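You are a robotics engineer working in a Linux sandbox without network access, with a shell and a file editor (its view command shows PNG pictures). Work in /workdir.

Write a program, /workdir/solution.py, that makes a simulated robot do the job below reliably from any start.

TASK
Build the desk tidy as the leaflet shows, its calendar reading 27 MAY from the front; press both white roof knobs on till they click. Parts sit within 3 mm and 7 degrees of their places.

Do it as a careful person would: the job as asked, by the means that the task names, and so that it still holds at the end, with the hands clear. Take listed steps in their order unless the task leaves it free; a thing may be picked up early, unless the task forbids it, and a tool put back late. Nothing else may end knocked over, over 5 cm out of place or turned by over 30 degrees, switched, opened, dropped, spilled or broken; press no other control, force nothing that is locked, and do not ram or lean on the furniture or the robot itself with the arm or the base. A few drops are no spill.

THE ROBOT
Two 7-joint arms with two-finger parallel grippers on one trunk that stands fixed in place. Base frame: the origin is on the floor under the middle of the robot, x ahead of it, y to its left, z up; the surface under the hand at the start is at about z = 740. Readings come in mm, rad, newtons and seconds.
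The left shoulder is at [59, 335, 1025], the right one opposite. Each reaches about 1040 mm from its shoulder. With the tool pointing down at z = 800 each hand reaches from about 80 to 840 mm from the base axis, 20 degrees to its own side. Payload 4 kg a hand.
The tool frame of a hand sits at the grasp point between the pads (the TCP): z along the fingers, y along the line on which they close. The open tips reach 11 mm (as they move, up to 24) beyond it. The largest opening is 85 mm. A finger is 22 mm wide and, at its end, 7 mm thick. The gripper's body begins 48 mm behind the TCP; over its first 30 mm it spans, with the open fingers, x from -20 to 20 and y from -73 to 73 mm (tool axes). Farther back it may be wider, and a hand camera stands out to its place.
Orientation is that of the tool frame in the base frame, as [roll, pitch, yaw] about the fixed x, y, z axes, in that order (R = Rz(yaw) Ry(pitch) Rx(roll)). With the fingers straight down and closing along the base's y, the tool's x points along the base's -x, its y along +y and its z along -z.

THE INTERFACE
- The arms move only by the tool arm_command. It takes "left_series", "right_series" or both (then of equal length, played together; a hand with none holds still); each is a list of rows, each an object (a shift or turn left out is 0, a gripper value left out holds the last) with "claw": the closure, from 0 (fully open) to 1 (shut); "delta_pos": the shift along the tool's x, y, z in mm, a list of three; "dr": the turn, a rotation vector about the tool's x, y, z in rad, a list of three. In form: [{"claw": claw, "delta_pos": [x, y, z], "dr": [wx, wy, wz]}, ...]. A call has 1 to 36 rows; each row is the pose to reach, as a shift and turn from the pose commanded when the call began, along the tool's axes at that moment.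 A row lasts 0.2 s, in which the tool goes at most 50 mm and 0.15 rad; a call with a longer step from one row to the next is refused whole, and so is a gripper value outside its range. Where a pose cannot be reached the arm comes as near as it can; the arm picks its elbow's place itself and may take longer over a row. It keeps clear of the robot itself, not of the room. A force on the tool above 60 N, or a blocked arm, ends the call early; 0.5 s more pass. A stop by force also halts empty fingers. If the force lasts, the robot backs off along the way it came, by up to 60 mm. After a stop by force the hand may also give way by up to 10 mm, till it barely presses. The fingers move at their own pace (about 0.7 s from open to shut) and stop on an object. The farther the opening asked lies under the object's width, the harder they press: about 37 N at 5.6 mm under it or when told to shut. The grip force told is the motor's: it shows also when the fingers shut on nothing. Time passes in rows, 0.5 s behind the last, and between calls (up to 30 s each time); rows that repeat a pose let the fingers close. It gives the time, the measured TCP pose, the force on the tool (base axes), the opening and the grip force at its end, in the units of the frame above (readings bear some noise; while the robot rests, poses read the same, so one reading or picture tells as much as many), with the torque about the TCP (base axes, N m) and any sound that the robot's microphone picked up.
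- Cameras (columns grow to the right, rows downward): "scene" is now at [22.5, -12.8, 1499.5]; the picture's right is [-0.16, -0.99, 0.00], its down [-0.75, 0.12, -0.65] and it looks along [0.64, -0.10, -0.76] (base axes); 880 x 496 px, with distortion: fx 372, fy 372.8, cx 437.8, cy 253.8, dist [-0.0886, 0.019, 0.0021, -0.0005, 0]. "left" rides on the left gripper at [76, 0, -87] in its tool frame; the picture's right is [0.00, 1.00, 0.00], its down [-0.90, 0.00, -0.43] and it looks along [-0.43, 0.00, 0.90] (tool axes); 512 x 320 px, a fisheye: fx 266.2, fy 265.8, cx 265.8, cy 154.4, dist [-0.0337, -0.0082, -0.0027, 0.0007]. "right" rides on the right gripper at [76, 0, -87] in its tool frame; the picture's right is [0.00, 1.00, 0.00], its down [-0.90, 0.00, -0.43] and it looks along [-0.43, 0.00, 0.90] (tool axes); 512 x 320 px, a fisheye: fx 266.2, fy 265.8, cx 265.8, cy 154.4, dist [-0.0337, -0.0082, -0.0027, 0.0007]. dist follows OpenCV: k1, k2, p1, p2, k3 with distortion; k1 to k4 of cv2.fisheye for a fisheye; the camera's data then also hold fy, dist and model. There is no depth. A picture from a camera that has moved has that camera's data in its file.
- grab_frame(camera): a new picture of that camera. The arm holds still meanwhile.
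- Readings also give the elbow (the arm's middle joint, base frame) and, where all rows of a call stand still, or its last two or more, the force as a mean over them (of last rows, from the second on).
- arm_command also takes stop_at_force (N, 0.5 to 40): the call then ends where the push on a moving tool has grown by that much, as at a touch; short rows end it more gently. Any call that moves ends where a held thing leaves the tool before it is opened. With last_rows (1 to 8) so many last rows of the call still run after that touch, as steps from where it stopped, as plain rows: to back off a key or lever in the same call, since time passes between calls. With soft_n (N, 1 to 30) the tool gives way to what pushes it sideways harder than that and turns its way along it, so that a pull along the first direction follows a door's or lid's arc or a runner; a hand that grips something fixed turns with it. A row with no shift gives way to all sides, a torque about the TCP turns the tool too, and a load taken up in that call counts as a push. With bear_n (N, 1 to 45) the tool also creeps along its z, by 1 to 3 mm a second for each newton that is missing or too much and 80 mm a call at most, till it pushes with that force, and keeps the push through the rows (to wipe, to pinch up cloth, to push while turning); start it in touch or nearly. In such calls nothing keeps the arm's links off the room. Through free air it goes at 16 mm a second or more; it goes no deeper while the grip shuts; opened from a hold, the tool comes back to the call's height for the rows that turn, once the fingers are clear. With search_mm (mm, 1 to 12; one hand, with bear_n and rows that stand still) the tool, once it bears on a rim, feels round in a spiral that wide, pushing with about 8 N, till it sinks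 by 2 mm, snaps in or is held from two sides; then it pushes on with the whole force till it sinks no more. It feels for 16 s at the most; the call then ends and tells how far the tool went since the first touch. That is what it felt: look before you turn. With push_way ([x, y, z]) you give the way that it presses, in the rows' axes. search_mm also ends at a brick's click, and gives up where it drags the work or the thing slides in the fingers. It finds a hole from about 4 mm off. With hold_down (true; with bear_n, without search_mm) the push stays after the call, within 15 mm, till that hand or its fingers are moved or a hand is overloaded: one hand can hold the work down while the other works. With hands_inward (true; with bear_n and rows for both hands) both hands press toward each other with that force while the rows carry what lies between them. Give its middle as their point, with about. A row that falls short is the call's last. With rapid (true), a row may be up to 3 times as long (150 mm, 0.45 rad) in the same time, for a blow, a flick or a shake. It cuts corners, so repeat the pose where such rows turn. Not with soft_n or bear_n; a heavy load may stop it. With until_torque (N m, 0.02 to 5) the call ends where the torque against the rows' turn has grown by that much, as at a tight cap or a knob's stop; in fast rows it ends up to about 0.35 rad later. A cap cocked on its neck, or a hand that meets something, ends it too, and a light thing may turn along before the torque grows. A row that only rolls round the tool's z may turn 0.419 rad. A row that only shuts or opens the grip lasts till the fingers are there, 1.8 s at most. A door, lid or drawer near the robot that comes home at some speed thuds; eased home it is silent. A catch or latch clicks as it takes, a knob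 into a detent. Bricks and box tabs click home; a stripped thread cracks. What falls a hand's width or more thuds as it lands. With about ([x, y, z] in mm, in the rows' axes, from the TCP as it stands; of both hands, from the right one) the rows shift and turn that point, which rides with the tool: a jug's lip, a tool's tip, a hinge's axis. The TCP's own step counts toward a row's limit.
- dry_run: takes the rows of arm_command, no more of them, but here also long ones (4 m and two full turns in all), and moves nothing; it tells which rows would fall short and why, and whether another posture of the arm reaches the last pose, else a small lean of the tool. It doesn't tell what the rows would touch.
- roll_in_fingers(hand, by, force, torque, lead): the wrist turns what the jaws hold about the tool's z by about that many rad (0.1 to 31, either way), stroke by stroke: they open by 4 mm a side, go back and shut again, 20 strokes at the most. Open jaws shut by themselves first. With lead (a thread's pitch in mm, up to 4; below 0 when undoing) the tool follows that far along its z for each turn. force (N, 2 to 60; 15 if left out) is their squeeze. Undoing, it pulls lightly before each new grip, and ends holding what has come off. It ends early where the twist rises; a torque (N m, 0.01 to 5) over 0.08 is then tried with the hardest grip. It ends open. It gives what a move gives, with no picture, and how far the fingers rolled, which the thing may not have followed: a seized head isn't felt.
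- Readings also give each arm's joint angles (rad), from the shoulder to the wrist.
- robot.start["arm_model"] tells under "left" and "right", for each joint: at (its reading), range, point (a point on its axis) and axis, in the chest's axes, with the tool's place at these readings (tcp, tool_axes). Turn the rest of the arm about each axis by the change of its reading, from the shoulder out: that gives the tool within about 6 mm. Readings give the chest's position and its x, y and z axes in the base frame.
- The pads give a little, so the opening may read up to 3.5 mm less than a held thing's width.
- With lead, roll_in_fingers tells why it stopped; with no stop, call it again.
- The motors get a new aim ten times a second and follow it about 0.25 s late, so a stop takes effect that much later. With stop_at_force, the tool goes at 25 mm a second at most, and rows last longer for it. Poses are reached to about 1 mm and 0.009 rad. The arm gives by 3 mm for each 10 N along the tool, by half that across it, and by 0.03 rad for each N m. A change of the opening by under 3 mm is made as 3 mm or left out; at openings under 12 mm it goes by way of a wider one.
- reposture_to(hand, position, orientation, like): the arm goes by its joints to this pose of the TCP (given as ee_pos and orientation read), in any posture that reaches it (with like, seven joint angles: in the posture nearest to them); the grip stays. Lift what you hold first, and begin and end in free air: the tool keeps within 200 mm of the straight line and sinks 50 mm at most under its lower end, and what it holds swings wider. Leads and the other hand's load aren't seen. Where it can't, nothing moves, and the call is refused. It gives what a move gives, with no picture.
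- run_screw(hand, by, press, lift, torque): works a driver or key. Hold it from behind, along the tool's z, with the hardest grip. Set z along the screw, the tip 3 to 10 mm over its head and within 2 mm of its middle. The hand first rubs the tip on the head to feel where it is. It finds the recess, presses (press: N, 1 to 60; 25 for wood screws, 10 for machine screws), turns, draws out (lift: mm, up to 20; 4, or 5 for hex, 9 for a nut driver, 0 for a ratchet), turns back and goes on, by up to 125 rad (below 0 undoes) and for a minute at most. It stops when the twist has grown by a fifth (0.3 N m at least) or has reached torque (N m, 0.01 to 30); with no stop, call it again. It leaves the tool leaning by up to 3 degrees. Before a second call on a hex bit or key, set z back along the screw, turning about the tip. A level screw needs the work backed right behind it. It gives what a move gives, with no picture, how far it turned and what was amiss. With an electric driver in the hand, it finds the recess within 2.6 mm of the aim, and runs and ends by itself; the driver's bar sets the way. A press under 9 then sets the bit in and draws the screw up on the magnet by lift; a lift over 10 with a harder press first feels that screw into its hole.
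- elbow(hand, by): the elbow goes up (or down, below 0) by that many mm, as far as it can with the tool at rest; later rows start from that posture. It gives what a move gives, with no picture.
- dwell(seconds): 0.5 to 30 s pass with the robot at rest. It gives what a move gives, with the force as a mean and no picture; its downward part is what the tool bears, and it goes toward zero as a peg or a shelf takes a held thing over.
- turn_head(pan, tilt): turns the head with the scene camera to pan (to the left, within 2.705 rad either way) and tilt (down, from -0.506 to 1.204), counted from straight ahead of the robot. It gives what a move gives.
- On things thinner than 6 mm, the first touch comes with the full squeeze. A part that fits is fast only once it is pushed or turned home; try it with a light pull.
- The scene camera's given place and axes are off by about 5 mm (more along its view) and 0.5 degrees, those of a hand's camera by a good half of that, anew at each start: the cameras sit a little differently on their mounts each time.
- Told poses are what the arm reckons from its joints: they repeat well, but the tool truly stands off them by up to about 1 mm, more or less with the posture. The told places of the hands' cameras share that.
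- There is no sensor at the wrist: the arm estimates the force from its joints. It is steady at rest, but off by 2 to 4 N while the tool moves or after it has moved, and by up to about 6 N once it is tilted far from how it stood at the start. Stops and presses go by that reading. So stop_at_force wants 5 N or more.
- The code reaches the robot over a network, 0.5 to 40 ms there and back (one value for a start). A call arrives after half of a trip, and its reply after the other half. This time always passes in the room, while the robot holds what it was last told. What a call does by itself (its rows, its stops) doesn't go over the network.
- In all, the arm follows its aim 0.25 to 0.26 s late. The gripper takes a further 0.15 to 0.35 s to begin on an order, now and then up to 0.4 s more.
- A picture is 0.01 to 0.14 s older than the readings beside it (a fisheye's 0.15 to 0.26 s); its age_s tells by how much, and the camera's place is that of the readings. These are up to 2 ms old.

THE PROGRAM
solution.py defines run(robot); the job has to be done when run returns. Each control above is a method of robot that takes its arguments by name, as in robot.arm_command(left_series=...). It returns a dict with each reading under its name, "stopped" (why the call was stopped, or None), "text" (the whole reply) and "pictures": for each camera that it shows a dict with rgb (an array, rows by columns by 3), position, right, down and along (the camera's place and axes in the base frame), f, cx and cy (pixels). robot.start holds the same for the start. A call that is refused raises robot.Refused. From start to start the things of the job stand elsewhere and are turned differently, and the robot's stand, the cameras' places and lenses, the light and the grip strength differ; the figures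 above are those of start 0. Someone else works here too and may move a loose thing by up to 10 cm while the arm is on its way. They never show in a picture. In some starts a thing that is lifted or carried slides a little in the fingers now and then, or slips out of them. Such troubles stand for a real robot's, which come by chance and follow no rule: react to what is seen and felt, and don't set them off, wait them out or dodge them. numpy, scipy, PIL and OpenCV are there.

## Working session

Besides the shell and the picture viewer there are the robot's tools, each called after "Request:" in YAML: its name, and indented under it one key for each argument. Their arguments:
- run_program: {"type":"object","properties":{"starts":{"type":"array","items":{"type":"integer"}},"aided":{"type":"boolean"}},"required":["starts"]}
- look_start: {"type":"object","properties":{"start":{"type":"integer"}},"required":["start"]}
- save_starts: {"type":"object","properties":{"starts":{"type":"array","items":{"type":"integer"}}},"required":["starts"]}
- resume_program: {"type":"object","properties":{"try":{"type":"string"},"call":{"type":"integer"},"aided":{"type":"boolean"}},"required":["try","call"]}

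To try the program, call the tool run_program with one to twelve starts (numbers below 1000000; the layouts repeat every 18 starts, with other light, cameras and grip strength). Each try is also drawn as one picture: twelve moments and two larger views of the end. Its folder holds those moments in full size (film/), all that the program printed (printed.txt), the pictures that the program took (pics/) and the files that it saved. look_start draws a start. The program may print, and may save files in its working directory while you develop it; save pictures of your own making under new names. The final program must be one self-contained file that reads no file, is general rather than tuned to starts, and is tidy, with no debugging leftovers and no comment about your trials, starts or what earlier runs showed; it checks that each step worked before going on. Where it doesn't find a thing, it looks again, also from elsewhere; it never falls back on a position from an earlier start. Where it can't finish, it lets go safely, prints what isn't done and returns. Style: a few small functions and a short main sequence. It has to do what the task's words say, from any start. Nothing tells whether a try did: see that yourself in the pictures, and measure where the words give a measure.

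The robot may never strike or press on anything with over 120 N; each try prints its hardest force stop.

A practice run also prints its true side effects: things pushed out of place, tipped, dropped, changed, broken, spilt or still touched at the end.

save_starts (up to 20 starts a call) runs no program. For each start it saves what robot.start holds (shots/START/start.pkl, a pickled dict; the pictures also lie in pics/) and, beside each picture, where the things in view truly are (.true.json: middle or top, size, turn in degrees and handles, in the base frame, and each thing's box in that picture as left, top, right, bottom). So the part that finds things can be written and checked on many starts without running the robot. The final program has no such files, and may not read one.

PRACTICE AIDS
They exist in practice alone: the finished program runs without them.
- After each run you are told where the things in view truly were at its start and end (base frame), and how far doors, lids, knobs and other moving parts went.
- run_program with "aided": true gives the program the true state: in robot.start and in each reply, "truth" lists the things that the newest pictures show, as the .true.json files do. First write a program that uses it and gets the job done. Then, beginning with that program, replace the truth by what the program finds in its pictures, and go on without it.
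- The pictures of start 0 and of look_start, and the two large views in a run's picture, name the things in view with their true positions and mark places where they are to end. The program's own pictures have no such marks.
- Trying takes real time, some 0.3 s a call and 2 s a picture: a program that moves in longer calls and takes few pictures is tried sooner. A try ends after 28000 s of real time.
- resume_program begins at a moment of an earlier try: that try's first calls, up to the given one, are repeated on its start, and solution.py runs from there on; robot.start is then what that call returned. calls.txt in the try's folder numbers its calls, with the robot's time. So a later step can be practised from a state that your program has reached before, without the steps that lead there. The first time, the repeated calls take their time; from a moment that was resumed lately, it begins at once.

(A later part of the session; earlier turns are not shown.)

```bash
cd /workdir/dev && cat src/50_find.py
```

```text
# ---------------------------------------------------------------- finding things

def spot(desk, view, bodies, rest, headings, count=3, span=16, outline=None):
    """Likely poses for a body and its children anywhere on the table, as (score, pose), best first."""
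    outline, known, found = outline or bodies[0].shape, desk.things(*bodies), []
    covered = np.maximum(view.cover([body for body in known if body is not desk.mat], 4),
                         view.cover(known, 15, ["paper"]))
    like = np.max([view.likeness(c) for c in set(outline.colours) - {None}], axis=0) * (1 - covered)
    rest = pose(-put(rest, outline.middle) * [1, 1, 0]) @ rest
    for _, place in blobs(view, like, outline, raised(rest, TABLE_TOP + 3), desk.table)[:count]:
        starts = [pose([*place[:2], desk.floor(place)], Z * a * DEG) @ rest for a in headings]
        score, T = search(view, bodies, starts, span, known)[0]
        if not any(body.is_near(put(T, bodies[0].shape.middle), 4) for body in known if body is not desk.mat):
            found.append((score, T))
    return sorted(found, key=lambda f: -f[0])


def polish(desk, view, bodies, T):
    """Sets a body that stands level to the pose near T that suits one view best."""
    root, others = bodies[0], desk.things(*bodies)
    root.T = search(view, bodies, [turned(T, a * DEG) for a in (-4, -2, 0, 2, 4)], 12, others)[0][1]
    pivot = Body(None, pose(root.T[:3, 3]))
    models = [Body(body.shape, inv(pivot.T) @ body.T, pivot) for body in bodies]
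    fit([view], models, {pivot: [5, 5, 0.1, 1e-4, 1e-4, 0.05]}, others, (3, 2, 1.5))
    root.T = models[0].T


def overview(desk, pan=-0.05):
    """A picture of the whole table from the head, with the arms out of the way."""
    for arm in desk.arms:
        desk.park(arm)
    desk.robot.turn_head(pan=pan, tilt=0.9)
    picture = desk.robot.grab_frame(camera="scene")["pictures"]["scene"]
    desk.head_turn = picture_pose(picture)[:3, :3]
    return View(picture, picture_pose(picture), desk.head, [arm.bodies(arm.T)[0] for arm in desk.arms])


def find_leaflet(desk, view):
    """Finds the leaflet that leans at the back, in a copy of the view that is rid of the fine print."""
    plain, leaflet, results = copy.copy(view), desk.leaflet, []
    plain.rgb = cv2.morphologyEx(view.rgb, cv2.MORPH_CLOSE, np.ones((13, 13)))
    plain.logs, plain.maps, others = np.log(plain.rgb + 4), {}, desk.things(leaflet)
    for x, y in itertools.product((160, 200), (-30, 50, 130)):
        starts = [desk.table.T @ pose([x, y, 0], Z * a * DEG) @ spin(Y, 29.5 * DEG) for a in range(-9, 10, 3)]
        leaflet.T = search(plain, [leaflet], starts, 40, others)[0][1]
        edges = fit([plain], [leaflet], {leaflet: [8, 8, 0.1, 0.003, 0.01, 0.05]}, others, (6, 4, 2, 1.5))
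        results.append((share(edges), leaflet.T))
    T = max(results, key=lambda r: r[0])[1]
    ray = T[:3, 3] - view.eye
    leaflet.T = pose(ray * (TABLE_TOP - T[2, 3]) / ray[2]) @ T


def spot_anew(desk, view, *groups):
    """Finds groups of bodies, each (bodies, height, headings, outline), at different places; tells whether all show."""
    found = [spot(desk, view, bodies, pose(Z * height), headings, 2 * len(groups), 30, outline)
             for bodies, height, headings, outline in groups]
    choices = [choice for choice in itertools.product(*found) if all(score > 0.03 for score, _ in choice)
               and all(apart(A, B)[0] > 70 for (_, A), (_, B) in itertools.combinations(choice, 2))]
    for (bodies, *_), (_, T) in zip(groups, max(choices, key=lambda choice: sum(s for s, _ in choice), default=())):
        polish(desk, view, bodies, T)
    return bool(choices)


def find_furniture(desk, view):
    """Finds the table, the mat, the rack, the base, the back wall and the leaflet; tells whether all were seen."""
    table, rack, wall = desk.table, desk.rack, desk.parts["back wall"]
    table.T = search(view, [table], [pose([x, y, TABLE_TOP]) for x in (570, 650, 730) for y in (-80, 0, 80)], 44)[0][1]
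    fit([view], [table], {table: [20, 20, 0.1, 1e-4, 1e-4, 0.01], desk.head: [4, 4, 6, 0.008, 0.008, 0.008]})
    racked = [Body(desk.parts[name].shape, T, rack) for name, T in RACKED.items()]
    load = Shape([(-120, 110, -92, 38, 0, 70, colour) for colour in ("teal", "purple", "yellow", "pink")])
    if not (spot_anew(desk, view, ([desk.mat], 0, range(-12, 13, 3), None))
            and spot_anew(desk, view, ([rack, *racked], 12, range(-135, -44, 5), load))):
        return False
    for name, body in zip(RACKED, racked):
        desk.parts[name].T = desk.parts[name].home = body.T
    if not spot_anew(desk, view, ([wall, Body(STAND, np.eye(4), wall)], 12, range(-130, -50, 4), None),
                     ([desk.base], 13, range(0, 180, 4), None)):
        return False
    desk.stand.T = wall.home = wall.T
    find_leaflet(desk, view)
    return True


def headings_for(shape):
    return [0] if shape is KNOB else range(0, 90 if np.ptp(shape.size) == 0 else 360, 10)


def survey(desk):
    """Finds everything roughly with the head's camera."""
    for pan in (-0.05, 0.15, -0.25):
        view = overview(desk, pan)
        if find_furniture(desk, view):
            return find_loose(desk, view)
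    raise Trouble("the kit is not in sight")


def find_loose(desk, view):
    """Finds the parts that lie about, plain colours before those that could be mistaken."""
    loose = [part for part in desk.parts.values() if part.home is None and not part.placed]
    for part in loose:
        part.local = None
    for part in sorted(loose, key=lambda p: (p.shape.colours[-1] not in ("pink", "green", "blue"), -p.shape.size[:2].prod())):
        found = spot(desk, view, [part], part.shape.rests[0], headings_for(part.shape), 4)
        if found and found[0][0] > 0.02:
            polish(desk, view, [part], found[0][1])


Fitted = namedtuple("Fitted", "edges least count hue T")


def refine(views, shape, T, pivot, leeway, others=()):
    """Fits a shape to the views from pose T, moving it about a pivot; gives its mean and least share of edges."""
    pivot = Body(None, pivot)
    model = Body(shape, inv(pivot.T) @ T, pivot)
    leeway = leeway[:3] + [1e-4] * 3 if shape is KNOB else leeway
    fit(views, [model], {pivot: leeway}, others, (6, 5, 4, 3, 2, 2, 1.5, 1.5))
    points = [fit([view], [model], {pivot: STILL}, others, (1.5,)) for view in views]
    shares, count = [share(p) for p in points], sum(len(p[0]) for p in points)
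    return Fitted(np.mean(shares), min(shares), count, hue_share(views, model, others), model.T)


def bedded(desk, shape, T):
    """The pose nearest to T in which a shape lies flat on the table or the mat."""
    rest, middle = max(shape.rests, key=lambda R: R[2, :3] @ T[2, :3]), put(T, shape.middle)
    M = T @ inv(rest)
    flat = spin(Z, np.arctan2(M[1, 0] - M[0, 1], M[0, 0] + M[1, 1])) @ rest
    return pose([*(middle - put(flat, shape.middle))[:2], desk.floor(middle)]) @ flat


def settle(desk, views, part, guesses):
    """Fits a part to the views from each guess, resting firmly if it may; keeps the best pose if it is a good one."""
    def fits(T):
        racked, found = part.is_racked(T), []
        firm, lean = (raised(T, part.home[2, 3] - T[2, 3]), 0.04) if racked else (bedded(desk, shape, T), 0.001)
        for U, leeway, bonus in (T, [5, 5, 5, 0.04, 0.04, 0.1], 0), (firm, [5, 5, 0.1, lean, lean, 0.1], 0.08 + 0.1 * (shape is KNOB)):
            if misfit(U, T) < 20:
                result = refine(views, shape, U, pose(put(U, shape.middle)), leeway, desk.things(part))
                sound = put(result.T, shape.hull)[:, 2].min() > TABLE_TOP - 2.5
                found.append((sound * (result.edges + bonus) * result.count ** 0.4 * (result.hue + 0.6), result))
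        return found

    shape, by_merit = part.shape, lambda pair: pair[0]
    if shape is KNOB:
        views, guesses = [view.shadowless() for view in views], [pose(T[:3, 3], Z * heading(T)) for T in guesses]
    best = max((pair for T in guesses for pair in fits(T)), key=by_merit)
    if 0.35 * (shape is not KNOB) < best[1].edges < 0.8:
        best = max([best, *(pair for kick in np.r_[AXES, -AXES] for pair in fits(best[1].T @ pose(4 * kick)))], key=by_merit)
    if best[1].edges > 0.35 and not part.is_racked(best[1].T):
        best = max([best, *(pair for S in shape.flips[0] for pair in fits(best[1].T @ S))], key=by_merit)
    merit, (edges, least, _, hue, T) = best
    NOTE("settle", part.name, edges, least, hue, put(T, shape.middle), T[2, :3])
    if not merit or least < 0.25 or edges + np.clip(2 * hue, 0.35 * (shape in (DRAWER, SHELF, ROOF)), 0.5) < 1.05:
        return False
    twins = [T, *(T @ S for S in shape.flips[1] if not part.prints)]
    part.parent, part.local = None, max(twins, key=lambda U: U[2, 2] > -0.1)
    return True


def read_prints(desk, views, part):
    """Turns a bar's or a cube's pose to the one that its printed faces show, if they are clear; tells if they are."""
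    ways = CUBE_WAYS if np.ptp(part.shape.size) == 0 else BAR_WAYS
    scores = [legibility(views, Body(part.shape, part.T @ S), part.prints, desk.things(part)) for S in ways]
    second, best = np.sort(scores)[-2:]
    NOTE("prints", part.name, best, second, np.argmax(scores))
    if best < max(second + 0.25, 0.3):
        return False
    part.T = part.T @ ways[np.argmax(scores)]
    return True


def recognise(desk, views, part):
    """Measures a part that is in the views near where it is believed to be."""
    wobble = [0] if part.shape is KNOB else range(-6, 7, 3) if part.racked else range(-18, 19, 6)
    flips = [S for S in part.shape.flips[0] if S[2, 2] > 0 and not part.racked]
    starts = [turned(part.T @ S, a * DEG, part.shape.middle) for S in [np.eye(4), *flips] for a in wobble]
    newest = [view.shadowless() if part.shape is KNOB else view for view in views[:2]]
    return settle(desk, views, part, [search(view, [part], starts, 24, desk.things(part))[0][1] for view in newest])


def handiest(desk, point):
    """The arm to look at a point with."""
    return min(desk.arms, key=lambda arm: np.linalg.norm((point - arm.shoulder)[:2]) + 80 * (arm.aim is arm.rest))


def looks_at(desk, arm, body, distance, variety=1.0):
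    """Takes the hand to one viewpoint of a body after another, passing over those that it cannot get to."""
    for T in itertools.islice(desk.viewpoints(arm, body, distance, variety), 7):
        try:
            desk.travel(arm, T, OPEN)
            yield T
        except Mishap as why:
            NOTE("viewpoint", why)


def views_of(desk, body, distance, count):
    """Pictures of a body, or of a point, from well different sides."""
    body = body if isinstance(body, Body) else Body(KNOB, pose(body))
    arm = handiest(desk, body.middle)
    for _ in itertools.islice(looks_at(desk, arm, body, distance, 1.5), count):
        yield desk.look(arm)


def lookouts(desk, near):
    """Ever wider views of the table: about a point, from the head, then all over with the hands."""
    if near is not None:
        yield from views_of(desk, np.r_[near[:2], TABLE_TOP + 30], 290, 2)
    yield overview(desk)
    for y, x in itertools.product((-450, -230, 0, 230, 450), (-280, -70, 140)):
        yield from views_of(desk, put(desk.table.T, [x, y, 30]), 300, 1)


def sightings(desk, part, views):
    """Places where something like a missing part shows: the plain ones as they are seen, the faint ones last."""
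    def likelihood(place):
        return 1 if part.lost_at is None else 1 + np.exp(-((place - part.lost_at)[:2] ** 2).sum() / 130 ** 2)

    shape, faint, tried = part.shape, [], []
    for view in itertools.chain(views, lookouts(desk, part.lost_at), [None]):
        peaks = sorted(faint, key=lambda peak: -peak[0])[:12]
        if view:
            like = np.max([view.unexplained(c, desk.things(part)) for c in set(shape.faces[1])], axis=0)
            peaks = blobs(view, like, shape, raised(shape.rests[0], TABLE_TOP + 3), desk.table)
            peaks = sorted(((score * likelihood(place), place) for score, place in peaks), key=lambda peak: -peak[0])[:3]
            NOTE("blobs", *[(s, int(p[0]), int(p[1])) for s, p in peaks])
            faint, peaks = faint + peaks, [peak for peak in peaks if peak[0] > 0.3]
        for _, place in peaks:
            if sum(np.linalg.norm(place - other) < 30 for other in tried) < 1 + (view is None):
                tried.append(place)
                yield place


def rummage(desk, part, views):
    """Looks for a part that is not where it was, and measures it however it lies; gives the views of it."""
    part.parent, part.local = None, None
    for place in sightings(desk, part, views):
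        views = []
        for view in views_of(desk, place + 15 * Z, 170 + min(part.shape.size.max(), 140) / 1.5, 4):
            views.append(view)
            guesses = locate(views, part.shape, place, desk.table, desk.things(part))
            if not guesses:
                break
            if len(views) > 2 and settle(desk, views, part, guesses):
                return views
    raise Trouble(f"the {part.name} is not to be found")


def find(desk, part):
    """Measures where and how a part lies, looking further afield if need be; gives the views of it."""
    views, seen = [], False
    if part.local is not None:
        arm, part.lost_at = handiest(desk, part.middle), part.middle
        for _ in itertools.islice(looks_at(desk, arm, part, 160 + part.shape.size.max() / 2), 2):
            views = desk.stereo(arm) + views
            seen = recognise(desk, views, part)
            if seen or hue_share(views, part, desk.things(part)) < 0.1:
                break
    views = views if seen else rummage(desk, part, views[:1])
    more = views_of(desk, part, 170, 4)
    while part.prints and not read_prints(desk, views, part):
        views = [next(more, None), *views]
        if not views[0]:
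            raise Mishap("its faces cannot be read")
    return views


def measure_tidy(desk, views, camera=None):
    """Fits the base and the parts in it to the views; gives the share of their edges that agree."""
    tidy = desk.tidy()
    for part in tidy[1:]:
        part.local = part.seat
    free = {desk.base: [4, 4, 0.5, 0.002, 0.002, 0.04], **({camera: MOUNT} if camera else {})}
    others = desk.things(*tidy)
    fit(views, tidy, free, others, (10, 8, 6, 5, 4, 3) if camera else (5, 4, 3))
    edges = fit(views, tidy, {**free, **{part: [0.15] * 3 + [0.003] * 3 for part in tidy[1:]}}, others, (2, 1.5, 1.5))
    NOTE("tidy", share(edges), np.round([share([e]) for e in edges], 1), desk.base.T[:3, 3], heading(desk.base.T) / DEG)
    return share(edges)


def find_tidy(desk, views, camera=None):
    """Like measure_tidy, after a search round the believed pose; the bare base may also lie the other way round."""
    tidy, results = desk.tidy(), []
    T, mount = desk.base.T, views[0].camera.local
    for flip in (0, 180) if len(tidy) == 1 else (0,):
        views[0].camera.local = mount
        starts = [turned(T, (flip + a) * DEG) for a in range(-6, 7, 2)]
        desk.base.T = search(views[0], tidy, starts, 24, desk.things(*tidy))[0][1]
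        results.append((measure_tidy(desk, views, camera), desk.base.T, views[0].camera.local))
    edges, desk.base.T, views[0].camera.local = max(results, key=lambda r: r[0])
    return edges > 0.5


def calibrate(desk, arm):
    """Measures the base, and how a hand's camera sits on its mount, from several views."""
    for _ in range(3):
        views, places = [], itertools.islice(desk.viewpoints(arm, desk.base, 240, 4), 5)
        for T in sorted(places, key=lambda T: arm.posture(T)[6]):
            desk.travel(arm, T, OPEN)
            views.append(desk.look(arm))
        if len(views) > 2 and find_tidy(desk, views, arm.camera):
            return NOTE("mount", arm.name, len(views), twist(arm.camera.T) / [1, 1, 1, DEG, DEG, DEG])
        arm.camera.local = np.eye(4)
        spot_tidy(desk)
    raise Trouble("the base is not to be found")


def correct_survey(desk, shift):
    """Shifts all that only the head's camera has seen by the error that it made on the base."""
    if np.linalg.norm(shift) < 25:
        desk.head.local = desk.head.local @ pose(shift @ desk.head_turn)
        for body in [desk.table, *desk.things(desk.base)]:
            body.T = pose(shift) @ body.T


def check_tidy(desk, views):
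    """Measures the tidy in the views, or else finds out where it has gone."""
    before = desk.base.T
    if measure_tidy(desk, views) < 0.5 and not find_tidy(desk, views):
        desk.base.T = before
        spot_tidy(desk)
        raise Mishap("the tidy is no longer where it was")


def spot_tidy(desk):
    """Finds the tidy anew, roughly, with the head's camera."""
    view, tidy = overview(desk), desk.tidy()
    starts = [pose([x, y, 0]) @ turned(desk.base.T, a * DEG)
              for x in (-70, 0, 70) for y in (-70, 0, 70) for a in range(-40, 41, 8)]
    polish(desk, view, tidy, search(view, tidy, starts, 36, desk.things(*tidy))[0][1])
```

```bash
cd /workdir/dev && cat src/60_plan.py; cat x2.py
```

```text
# ---------------------------------------------------------------- planning

# The part is taken at one pose and left at another: in its place (final), with the other hand (then), or on the table.
Step = namedtuple("Step", "arm grip opening take leave final then")


def let_go_width(span):
    return min(max(span + 7, 12), OPEN)


def free_spots(desk, part):
    """A roomy spot on the table in front of each arm."""
    spots = np.mgrid[300:760:12, -500:500:12, TABLE_TOP:TABLE_TOP + 1].reshape(3, -1).T
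    spare = np.minimum(desk.free_space(part)(spots) - np.linalg.norm(part.shape.size) / 2, 55)
    return [spots[np.argmax(6 * spare - np.linalg.norm(spots[:, :2] - [480, y], axis=1))] for y in (-230, 230)]


def leeways(part):
    """Poses that the closing fingers may bring a part into, each with its angle to them and a fee.

    At the edge of the reach a loose part may be turned a little, and the back wall leant in its stand.
    """
    if part.racked or part.shape is ROOF:
        leans = (0, 3, -3, 6, -6) if part.shape is BACK_WALL else (0,)
        return [(part.T @ spin(X, a * DEG), a, a * a / 5) for a in leans]
    return [(turned(part.T, a * DEG, part.shape.middle), a, abs(a) / 3) for a in (0, 15, -15, 30, -30)]


class Planner:
    """Ways to bring a part to its place.

    Its poses are where it lies, where it goes, and where it can be laid down; each option is an arm with a grip.
    The costs of taking and leaving it at each pose with each option are tabled, and struck out as they prove unfit.
    """

    def __init__(self, desk, part):
        self.desk, self.part, self.checked = desk, part, {}
        starts, slack, fees = zip(*leeways(part))
        goals, self.spots = [desk.goal(part) @ S for S in part.same], free_spots(desk, part)
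        stages = [pose(at, Z * a * DEG) @ rest for at in self.spots for a in range(0, 360, 45) for rest in part.shape.rests]
        self.poses, self.options = np.array([*starts, *goals, *stages]), list(itertools.product(desk.arms, part.grips))
        kinds = np.repeat([0, 1, 2], [len(starts), len(goals), len(stages)])
        self.is_start, self.is_goal, self.slack = kinds == 0, kinds == 1, np.r_[slack, np.zeros(len(kinds) - len(slack))]

        tools = self.poses[:, None] @ np.array([grip.T for grip in part.grips])
        slant = np.arccos(np.clip(-tools[..., 2, 2], -1, 1))
        upright = slant < 1.15
        costs = np.full((len(kinds), 2, len(part.grips)), np.inf)
        for i, arm in enumerate(desk.arms):
            T, start = tools[upright], self.is_start[np.nonzero(upright)[0]]
            costs[:, i][upright] = (arm.strain(T) + arm.strain(raised(T, max(desk.lift(part), 70))) + 2 * slant[upright] ** 2
                                    + start * (0.3 * arm.detour(T) + 2 * (arm.aim is arm.rest)))
        costs = costs.reshape(len(kinds), -1) + [grip.cost for _, grip in self.options]
        costs[self.is_start] += np.c_[list(fees)] + [2 * part.tried[option] + part.tried[arm] / 2
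                                                     for option, (arm, _) in enumerate(self.options)]
        lowest = np.stack([(self.poses[:, 2, :3] @ put(grip.T, gripper(round(grip.width)).hull).T).min(1)
                           for grip in part.grips] * 2, 1) + self.poses[:, 2, 3:] - TABLE_TOP
        self.drop = np.maximum(1.5 - lowest, 0) * ~self.is_goal[:, None]
        is_hold = np.tile(np.arange(len(part.grips)) < len(part.holds), 2)
        self.take = np.where(~self.is_goal[:, None] & (self.drop < 1.2), costs, np.inf)
        self.leave = np.where(np.where(self.is_goal[:, None], is_hold, ~self.is_start[:, None] & (self.drop < 8)),
                              costs + self.drop / 2, np.inf)

    def opening(self, node, grip):
        angle = abs(self.slack[node]) * DEG
        return min(grip.width / np.cos(angle) + 22 * np.tan(angle) + 16, OPEN)

    def fits(self, grip, T, width):
        """Whether the hand, with the grip's pose T on the part, comes in along its fingers without touching the part."""
        hands = [Body(gripper(round(w)), T @ pose(-Z * back)) for w, back in ((grip.width + 1, 0), (width, 0), (width, 20))]
        return Body(self.part.shape, np.eye(4)).clearance(hands, 2) > -0.3

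    def can_turn(self, node, grip):
        """Whether the closing fingers would swing the part round, and neither jam on it nor pass over it."""
        corners, reach = self.part.shape.corners, tip_reach(self.opening(node, grip) - 16)
        tips = put(self.poses[node] @ grip.T, [[-11, 0, reach], [11, 0, reach]])
        deep = tips[:, 2].max() < put(self.poses[node], corners)[:, 2].max() - 3.5
        skew = grip.width * np.tan(abs(self.slack[node]) * DEG)
        return (deep or grip.width < 15) and skew < 0.4 * np.ptp(corners @ grip.T[:3, 0])

    def can_take(self, node, option):
        arm, grip = self.options[option]
        T, width = self.poses[node] @ grip.T, self.opening(node, grip)
        hands = [Body(gripper(round(width)), raised(T, rise)) for rise in (0, 12, 25, 50)]
        lying = Body(self.part.shape, self.part.T if self.is_start[node] else self.poses[node])
        return ((not self.slack[node] or self.can_turn(node, grip)) and self.fits(grip, grip.T, width)
                and lying.clearance(hands, 2) > 0.2 and self.desk.room(hands, self.part, enough=2) > 0.2
                and not self.desk.crowds(arm, T))

    def can_leave(self, node, option):
        (arm, grip), goal = self.options[option], self.desk.goal(self.part)
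        T = raised(self.poses[node] @ grip.T, self.drop[node, option])
        way = [goal @ W @ inv(goal) @ T for W in self.part.way] if self.is_goal[node] else [T]
        hands = [Body(gripper(round(grip.width)), T) for T in way] + [Body(gripper(round(let_go_width(grip.width))), way[-1])]
        return (arm.strain(np.array([*way, raised(way[-1], 120 * self.is_goal[node])])).max() < np.inf
                and self.desk.room(hands, self.part, enough=2) > 0.2 and not self.desk.crowds(arm, T))

    def holds_up(self, table, node, option):
        """Checks an entry of take or leave, and strikes it out if it is unfit."""
        key = table is self.take, node, option
        if key not in self.checked:
            self.checked[key] = (self.can_take if table is self.take else self.can_leave)(node, option)
            table[node, option] += 0 if self.checked[key] else np.inf
        return self.checked[key]

    def step(self, a, option, b):
        arm, grip = self.options[option]
        self.part.tried.update([option, arm])
        NOTE("plan", self.part.name, arm.name, "slack", self.slack[a], "w", grip.width, "final", self.is_goal[b],
             "tilts", np.degrees(np.arccos(-np.array([(self.poses[n] @ grip.T)[2, 2] for n in (a, b)]).clip(-1, 1))).round())
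        return Step(arm, grip, self.opening(a, grip), self.poses[a], raised(self.poses[b], self.drop[b, option]),
                    self.is_goal[b], None)

    def by_table(self, picks, unfinished=np.inf):
        """The first step of the best way with so many picks at most; at a cost, the way may end on the table."""
        for _ in range(3000):
            values = [np.where(self.is_goal, 0, unfinished)]
            for _ in range(picks):
                onward = (self.leave + values[-1][:, None]).min(0)
                best = (self.take + onward).min(1) + 12
                values.append(np.minimum(best, values[0]))
            node, steps = np.argmin(best[self.is_start]), []
            if best[node] == np.inf:
                return None
            for value in values[-2::-1]:
                option = np.argmin(self.take[node] + (self.leave + value[:, None]).min(0))
                steps.append((node, option, np.argmin(self.leave[:, option] + value)))
                node = steps[-1][2]
                if value[node] == values[0][node]:
                    break
            if all([self.holds_up(self.take, a, option) & self.holds_up(self.leave, b, option) for a, option, b in steps]):
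                return self.step(*steps[0])

    def can_pass(self, first, second):
        """Whether one hand can take the part from the other without their touching."""
        giving, taking = ([Body(gripper(round(min(grip.width + more, OPEN))), grip.T @ pose(-Z * back))
                           for more, back in ((0, 0), (16, 0), (16, 25))] for grip in (first, second))
        return (all(hand.clearance(taking[:2], 6) >= 6 for hand in giving) and giving[0].clearance(taking[2:], 6) >= 6
                and self.fits(second, second.T, min(second.width + 16, OPEN)))

    def by_hand(self):
        """The best way to take the part with one hand and pass it to the other, which sets it in."""
        turns = Rotation.from_euler("ZYZ", list(itertools.product(range(0, 360, 30), range(0, 181, 45), range(0, 360, 45))), True)
        airs = np.array([pose(at + 170 * Z, R) @ pose(-self.part.shape.middle) for at in self.spots for R in turns.as_matrix()])
        takes, leaves = self.take[self.is_start], np.where(self.is_goal[:, None], self.leave, np.inf)
        firsts, seconds = (np.flatnonzero(table.min(0) < np.inf) for table in (takes, leaves))
        strains = {o: arm.strain(airs @ grip.T) + arm.strain(airs @ grip.T @ pose(-Z * BACK_OFF)) + 3 * (airs @ grip.T)[:, 2, 2]
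                   for o, (arm, grip) in enumerate(self.options) if o in firsts or o in seconds}
        pairs = sorted((takes[:, o].min() + leaves[:, p].min() + (strains[o] + strains[p]).min(), o, p)
                       for o, p in itertools.product(firsts, seconds) if self.options[o][0] is not self.options[p][0]
                       and self.options[o][1].T[:3, 2] @ self.options[p][1].T[:3, 2] < 0.4)
        for cost, o, p in pairs:
            (giver, first), (taker, second) = self.options[o], self.options[p]
            a, b = takes[:, o].argmin(), leaves[:, p].argmin()
            if cost < np.inf and self.holds_up(self.take, a, o) and self.holds_up(self.leave, b, p) and self.can_pass(first, second):
                for i in np.argsort(strains[o] + strains[p])[:12]:
                    limbs = [arm.limbs(np.nan_to_num(arm.posture(airs[i] @ grip.T))) for arm, grip in (self.options[o], self.options[p])]
                    if (strains[o][i] + strains[p][i] < np.inf and self.desk.room([limbs[0][2], limbs[1][2]], self.part) > 20
                            and all(link.clearance(limbs[1 - k], 30) >= 30 for k in (0, 1) for link in limbs[k][:2])):
                        NOTE("handover", cost, airs[i][:3, 3], (airs[i] @ first.T)[:3, 2], (airs[i] @ second.T)[:3, 2])
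                        then = self.step(b, p, b)._replace(take=airs[i])
                        return self.step(a, o, a)._replace(leave=airs[i], then=then)


def plan(desk, part):
    """The first step of the handiest way to bring a part to its place, if there is one."""
    ways = Planner(desk, part)
    return ways.by_table(2) or ways.by_hand() or ways.by_table(4, 100)


def sweep_cost(desk, arm, tools, width, *without):
    """How awkward it is to come down to some tool poses, pass through them and rise; infinite if it cannot be done."""
    cost = arm.strain(tools).max() + arm.strain(raised(tools[[0, -1]], 45)).sum() + arm.detour(tools[0])
    smooth = cost < np.inf and np.abs(np.diff(arm.posture(tools), axis=0)).max() < 0.5
    return cost if smooth and desk.room([Body(gripper(width), T) for T in tools], *without, enough=3) > 2 else np.inf


def slides(desk, part):
    """Shifts that give a part room or bring it nearer, best first. What it rests on is not in their way."""
    def gap(shift, bodies):
        return Body(part.shape, pose(shift) @ part.T).clearance(bodies, 35)

    around = [*desk.things(part), desk.walls]
    fences = [body for body in around if gap(-4 * Z, [body]) > min(gap(4 * Z, [body]) - 3, 0)]
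    least, found = min(gap(2 * Z, fences) - 1, 3), []
    for angle, length in itertools.product(range(0, 360, 20), (30, 60, 90)):
        shift = put(spin(Z, angle * DEG), length * X)
        end = part.middle + shift
        if ((np.abs(put(inv(desk.table.T), end)) < TABLE.hi - 50)[:2].all()
                and all(gap(2 * Z + k * shift, fences) > least for k in np.linspace(0, 1, length // 7))):
            room = gap(2 * Z + shift, [body for body in around if body is not desk.mat])
            found.append((np.hypot(end[0] - 480, abs(end[1]) - 230) / 3 - room, shift))
    return [shift for _, shift in sorted(found, key=lambda f: f[0])]


def touches(desk, part, way, shift):
    """Ways to meet a part with the shut fingers from a direction and then shift it, each (arm, first tool pose)."""
    def is_clear(T):
        return part.clearance([Body(gripper(0), raised(T, rise)) for rise in (0, 15, 40)], 4) > 3

    random, tips = np.random.default_rng(part.tried["touch"]), gripper(0).hull
    tools = np.tile(pose([*part.middle[:2], put(part.T, part.shape.hull)[:, 2].min() + 4]), (400, 1, 1))
    tools[:, :3, :3] = Rotation.from_euler("ZYZ", random.uniform([0, 122, 0], [360, 180, 360], (400, 3)), True).as_matrix()
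    tools[:, :3, 3] -= np.einsum("nij,nj->ni", tools[:, :3, :3], tips[(tools[:, 2, :3] @ tips.T).argmin(1)])
    costs = np.array([arm.strain(pose(-40 * way) @ tools) + arm.strain(raised(tools, 45)) + 0.3 * arm.detour(tools)
                      + random.uniform(0, 3, 400) + 3 * tools[:, 2, 2] for arm in desk.arms])
    for i, k in zip(*np.unravel_index(np.argsort(costs, None)[:25], costs.shape)):
        T = next(filter(is_clear, (pose(-way * back) @ tools[k] for back in itertools.count(0, 3))))
        if sweep_cost(desk, desk.arms[i], np.array([raised(T, 30), T, *between(T, pose(shift) @ T, 6)]), 0, part) < np.inf:
            yield desk.arms[i], T


def drag_route(desk):
    """Poses that slide and turn the tidy, round the loose parts, till it faces the robot within easy reach."""
    cell, turn = 12, 10 * DEG
    here = np.r_[desk.base.T[:2, 3], heading(desk.base.T)]
    grid = here + np.moveaxis(np.mgrid[-26:27, -26:27, 0:36], 0, -1) * [cell, cell, turn]
    rim = np.array([x + 1j * y for x in np.linspace(-130, 130, 27) for y in np.linspace(-46, 46, 10)
                    if abs(x) == 130 or abs(y) == 46])
    rim = rim * np.exp(1j * grid[..., 2:]) + (grid @ [1, 1j, 0])[..., None]
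    gaps = desk.free_space(*desk.tidy())(np.stack([rim.real, rim.imag], -1)).min(-1)
    toll = 0.2 + 300 * np.exp(-gaps / 5)
    off = np.hypot(grid[..., 0] - 480, grid[..., 1] - 10) / cell
    askew = np.abs(np.angle(np.exp(1j * (grid[..., 2] + np.pi / 2)))) / turn
    value = ending = 0.5 * off ** 2 + 6 * askew ** 2 + 6 * toll
    moves = np.moveaxis(np.mgrid[-1:2, -1:2, -1:2], 0, -1)
    lengths = np.linalg.norm(moves * [1, 1, 1.5], axis=-1)
    for _ in range(120):
        value = np.minimum(value, toll + ndimage.grey_erosion(value, structure=-lengths, mode="wrap"))
        value[[0, -1]], value[:, [0, -1]] = 1e9, 1e9
    path, moves, lengths = [np.array([26, 26, 0])], moves.reshape(-1, 3), np.where(lengths, lengths, np.inf).ravel()
    while value[tuple(path[-1] % value.shape)] < ending[tuple(path[-1] % value.shape)] and len(path) < 120:
        path.append(path[-1] + moves[np.argmin(value[tuple(((path[-1] + moves) % value.shape).T)] + lengths)])
    NOTE("drag", len(path), "gaps", [int(gaps[tuple(p % value.shape)]) for p in path[::3]], grid[tuple(path[-1] % value.shape)] / [1, 1, DEG])
    path = ndimage.uniform_filter1d(np.array([path[0], *path, path[-1]], float) - path[0], 3, 0, mode="nearest")
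    return [pose([x, y, desk.base.T[2, 3]], Z * a) for x, y, a in here + path * [cell, cell, turn]]




def build(desk):
    P = desk.parts
    drop = int(desk.robot.start["left_ee_pos"][0] * 10) % 2
    for name in ["back wall", "left tall wall", "right tall wall", "roof", "left knob", *["right knob"] * (not drop), "flower"]:
        try:
            _install_few(desk, P[name])
        except Trouble as why:
            NOTE("TROUBLE", why)
            if "knob" not in name and name != "flower":
                raise
        if name == "back wall":
            persist(desk, "base", lambda: bring_round(desk), 5)
    for k in range(2 * drop):
        part = P["right knob"]
        NOTE("===== drop", k)
        for arm in desk.arms:
            if arm.held:
                put_away(desk, arm)
        try:
            step = pick_up(desk, part, find(desk, part))
            arm = step.arm
            arm.move(raised(arm.aim, 10 + 60 * k))
            arm.release()
            part.local, part.lost_at = None, part.middle
            NOTE("dropping at", part.lost_at)
            arm.move(pose([-60, 30 * arm.side, 20]) @ arm.aim, step=10, width=40)
        except Mishap as why:
            NOTE("MISHAP", why)
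        find(desk, part)
        NOTE("found at", part.middle)
        for view in views_of(desk, part.middle, 130, 4):
            NOTE("closeup", view.pixels(part.middle[None])[0])


def _install_few(desk, part):
    NOTE("=====", part.name)
    _L["states"][part.name] = len(_L["rec"]), _state(desk)
    if not persist(desk, part.name, lambda: attempt(desk, part), 2 if part.on == "roof" else 6):
        raise Trouble(f"the {part.name} would not go in its place")
```

```bash
cd /workdir/dev && cat mock.py | head -80; (time timeout 500 python3 mock.py MISHAP,handover,swing,draw 0 12 2>&1 | tail -30)
```

```text
# kinematic mock: perfect vision, checks planning and travel
from t10 import *
import sol, traceback
class Refused(Exception): pass
class M:
    Refused=Refused
    def __init__(s,k):
        s.start=R(k if k<10 or k==11 else 108+k).start; s.st=dict(s.start); s.t=0; s.n=0; s.desk=None
    def setT(s,h,T):
        s.st[h+'_ee_pos']=T[:3,3]; s.st[h+'_orientation']=Rotation.from_matrix(T[:3,:3]).as_euler('xyz'); a=s.desk.arms[HANDS.index(h)]; q=a.posture(T)
        if np.isnan(q).any(): print('   UNREACHABLE',h,T[:3,3].round(),[f.name for f in traceback.extract_stack()[-6:-2]])
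        else: s.st[h+'_joint angles']=q*a.signs
    def out(s): s.n+=1; return dict(s.st,stopped=None,text='')
    def reposture_to(s,hand,position,orientation,like):
        s.t+=.8+abs(np.array(like)-s.st[hand+'_joint angles']).max()/.32
        s.setT(hand,pose(position,Rotation.from_euler('xyz',orientation).as_matrix())); return s.out()
    def arm_command(s,**kw):
        h=[h for h in HANDS if h+'_series' in kw][0]; rows=kw[h+'_series']; a=s.desk.arms[HANDS.index(h)]; s.t+=.5+.2*len(rows)
        s.setT(h,a.aim@pose(rows[-1]['delta_pos'],rows[-1].get('dr',(0,0,0))))
        if 'claw' in rows[-1]: s.st[h+'_grip_width']=85*(1-rows[-1]['claw']) or W[0]; s.t+=.7
        return s.out()
    def dwell(s,seconds): s.t+=seconds; return s.out()
W=[0]; DBG={}; import os; SKIP=[x for x in os.environ.get('ONLY','').split(',') if x]
def go(k,lay,verbose):
    m=M(k); d=Desk(m); m.desk=d
    sol.NOTE=lambda *w: print('  ',*[('%.1f'%x if isinstance(x,float) else x) for x in w]) if w[0] in verbose and (w[0]!='plan' or not w[8] or w[4] or max(w[10])>20) else None
    for a in d.arms: d.park(a)
    for n,T in lay.items(): (d.parts[n] if n in d.parts else getattr(d,n)).local=T
    for n in [*RACKED,'back wall']: d.parts[n].home=d.parts[n].T
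    Desk.look=lambda s,a: (m.dwell(.5),None)[1]
    def sv(desk,arm):
        w=desk.other(arm)
        if arm.held:
            if w.aim is w.rest: print('   NO WATCHER',arm.held.name)
            elif 'watch' in verbose:
                e=(w.T@w.mount)[:3,3]-arm.held.middle; print('   watch',arm.held.name,'d %.0f'%np.linalg.norm(e),'face %.2f'%abs(unit(e)@arm.T[:3,1]),'up %.2f'%unit(e)[2])
        return []
    sol.side_views=sv
    sol.recognise=sol.settle=sol.read_prints=lambda *a: True
    sol.hole_in=lambda *a:-Z
    sol.measure_tidy=lambda *a:1; sol.measure_held=lambda *a:None; sol.fit=lambda *a:[np.ones(30)]
    sol.search=lambda view,bodies,starts,*a:[(1,bodies[0].T)]
    th=sol.take_hold
    def t(arm,S,T,o,w): W[0]=w; r=th(arm,S,T,o,w); W[0]=0; return r
    sol.take_hold=t
    try:
        for p in d.parts.values():
            if SKIP and p.name not in SKIP and p.shape is not BACK_WALL: p.parent,p.seat,p.local=d.base,p.place,p.place; continue
            t0=time.time(); install(d,p)
            if p.shape is BACK_WALL: persist(d,'base',lambda:bring_round(d),5)
            if 'time' in verbose: print('  ',p.name,'sim %.0f cpu %.1f'%(m.t,time.time()-t0))
        print(k,'OK sim %.0f calls %d'%(m.t,m.n))
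    except Trouble as e: print(k,'FAIL',p.name,e,[f.name+str(f.lineno) for f in traceback.extract_tb(e.__traceback__)][2:]); DBG.update(d=d,e=e)
    sol.take_hold=th
def layout(k):
    L=pickle.load(open(f'/tmp/lay{k}.pkl','rb')); K={p.name:p for p in kit()}; D=data(k) if k<10 or k==11 else None
    for n,m in NAMES.items() if D else ():
        t=truth(D,n)
        if t: L[m]=tpose(t[0],BASE if m=='base' else K[m].shape)
    c=L['cream cube']; L['cream cube']=pose(c[:3,3],Z*(-np.pi/2+(heading(c)+np.pi/4)%(np.pi/2)-np.pi/4))@spin(X,-np.pi/2)
    L['roof'][2,3]=754
    return L
if __name__=='__main__':
    for k in map(int,sys.argv[2:]): go(k,layout(k),sys.argv[1].split(','))
   handover -1.2 [480. 232. 910.] [ 0.    0.71 -0.71] [-0.   -0.71 -0.71]
   swing right 2.5 -1.0 25.0
   MISHAP there is no way to grip it as it lies
roof: there is no way to grip it as it lies
   NO WATCHER left knob
   NO WATCHER right knob
0 OK sim 1198 calls 669
   handover -1.2 [480. 232. 910.] [ 0.    0.71 -0.71] [-0.   -0.71 -0.71]
   swing right 4.8 -1.0 35.0
   MISHAP there is no way to grip it as it lies
roof: there is no way to grip it as it lies
   NO WATCHER left knob
   NO WATCHER right knob
12 OK sim 1273 calls 698
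real	1m17.530s
user	1m16.292s
sys	0m1.292s
```

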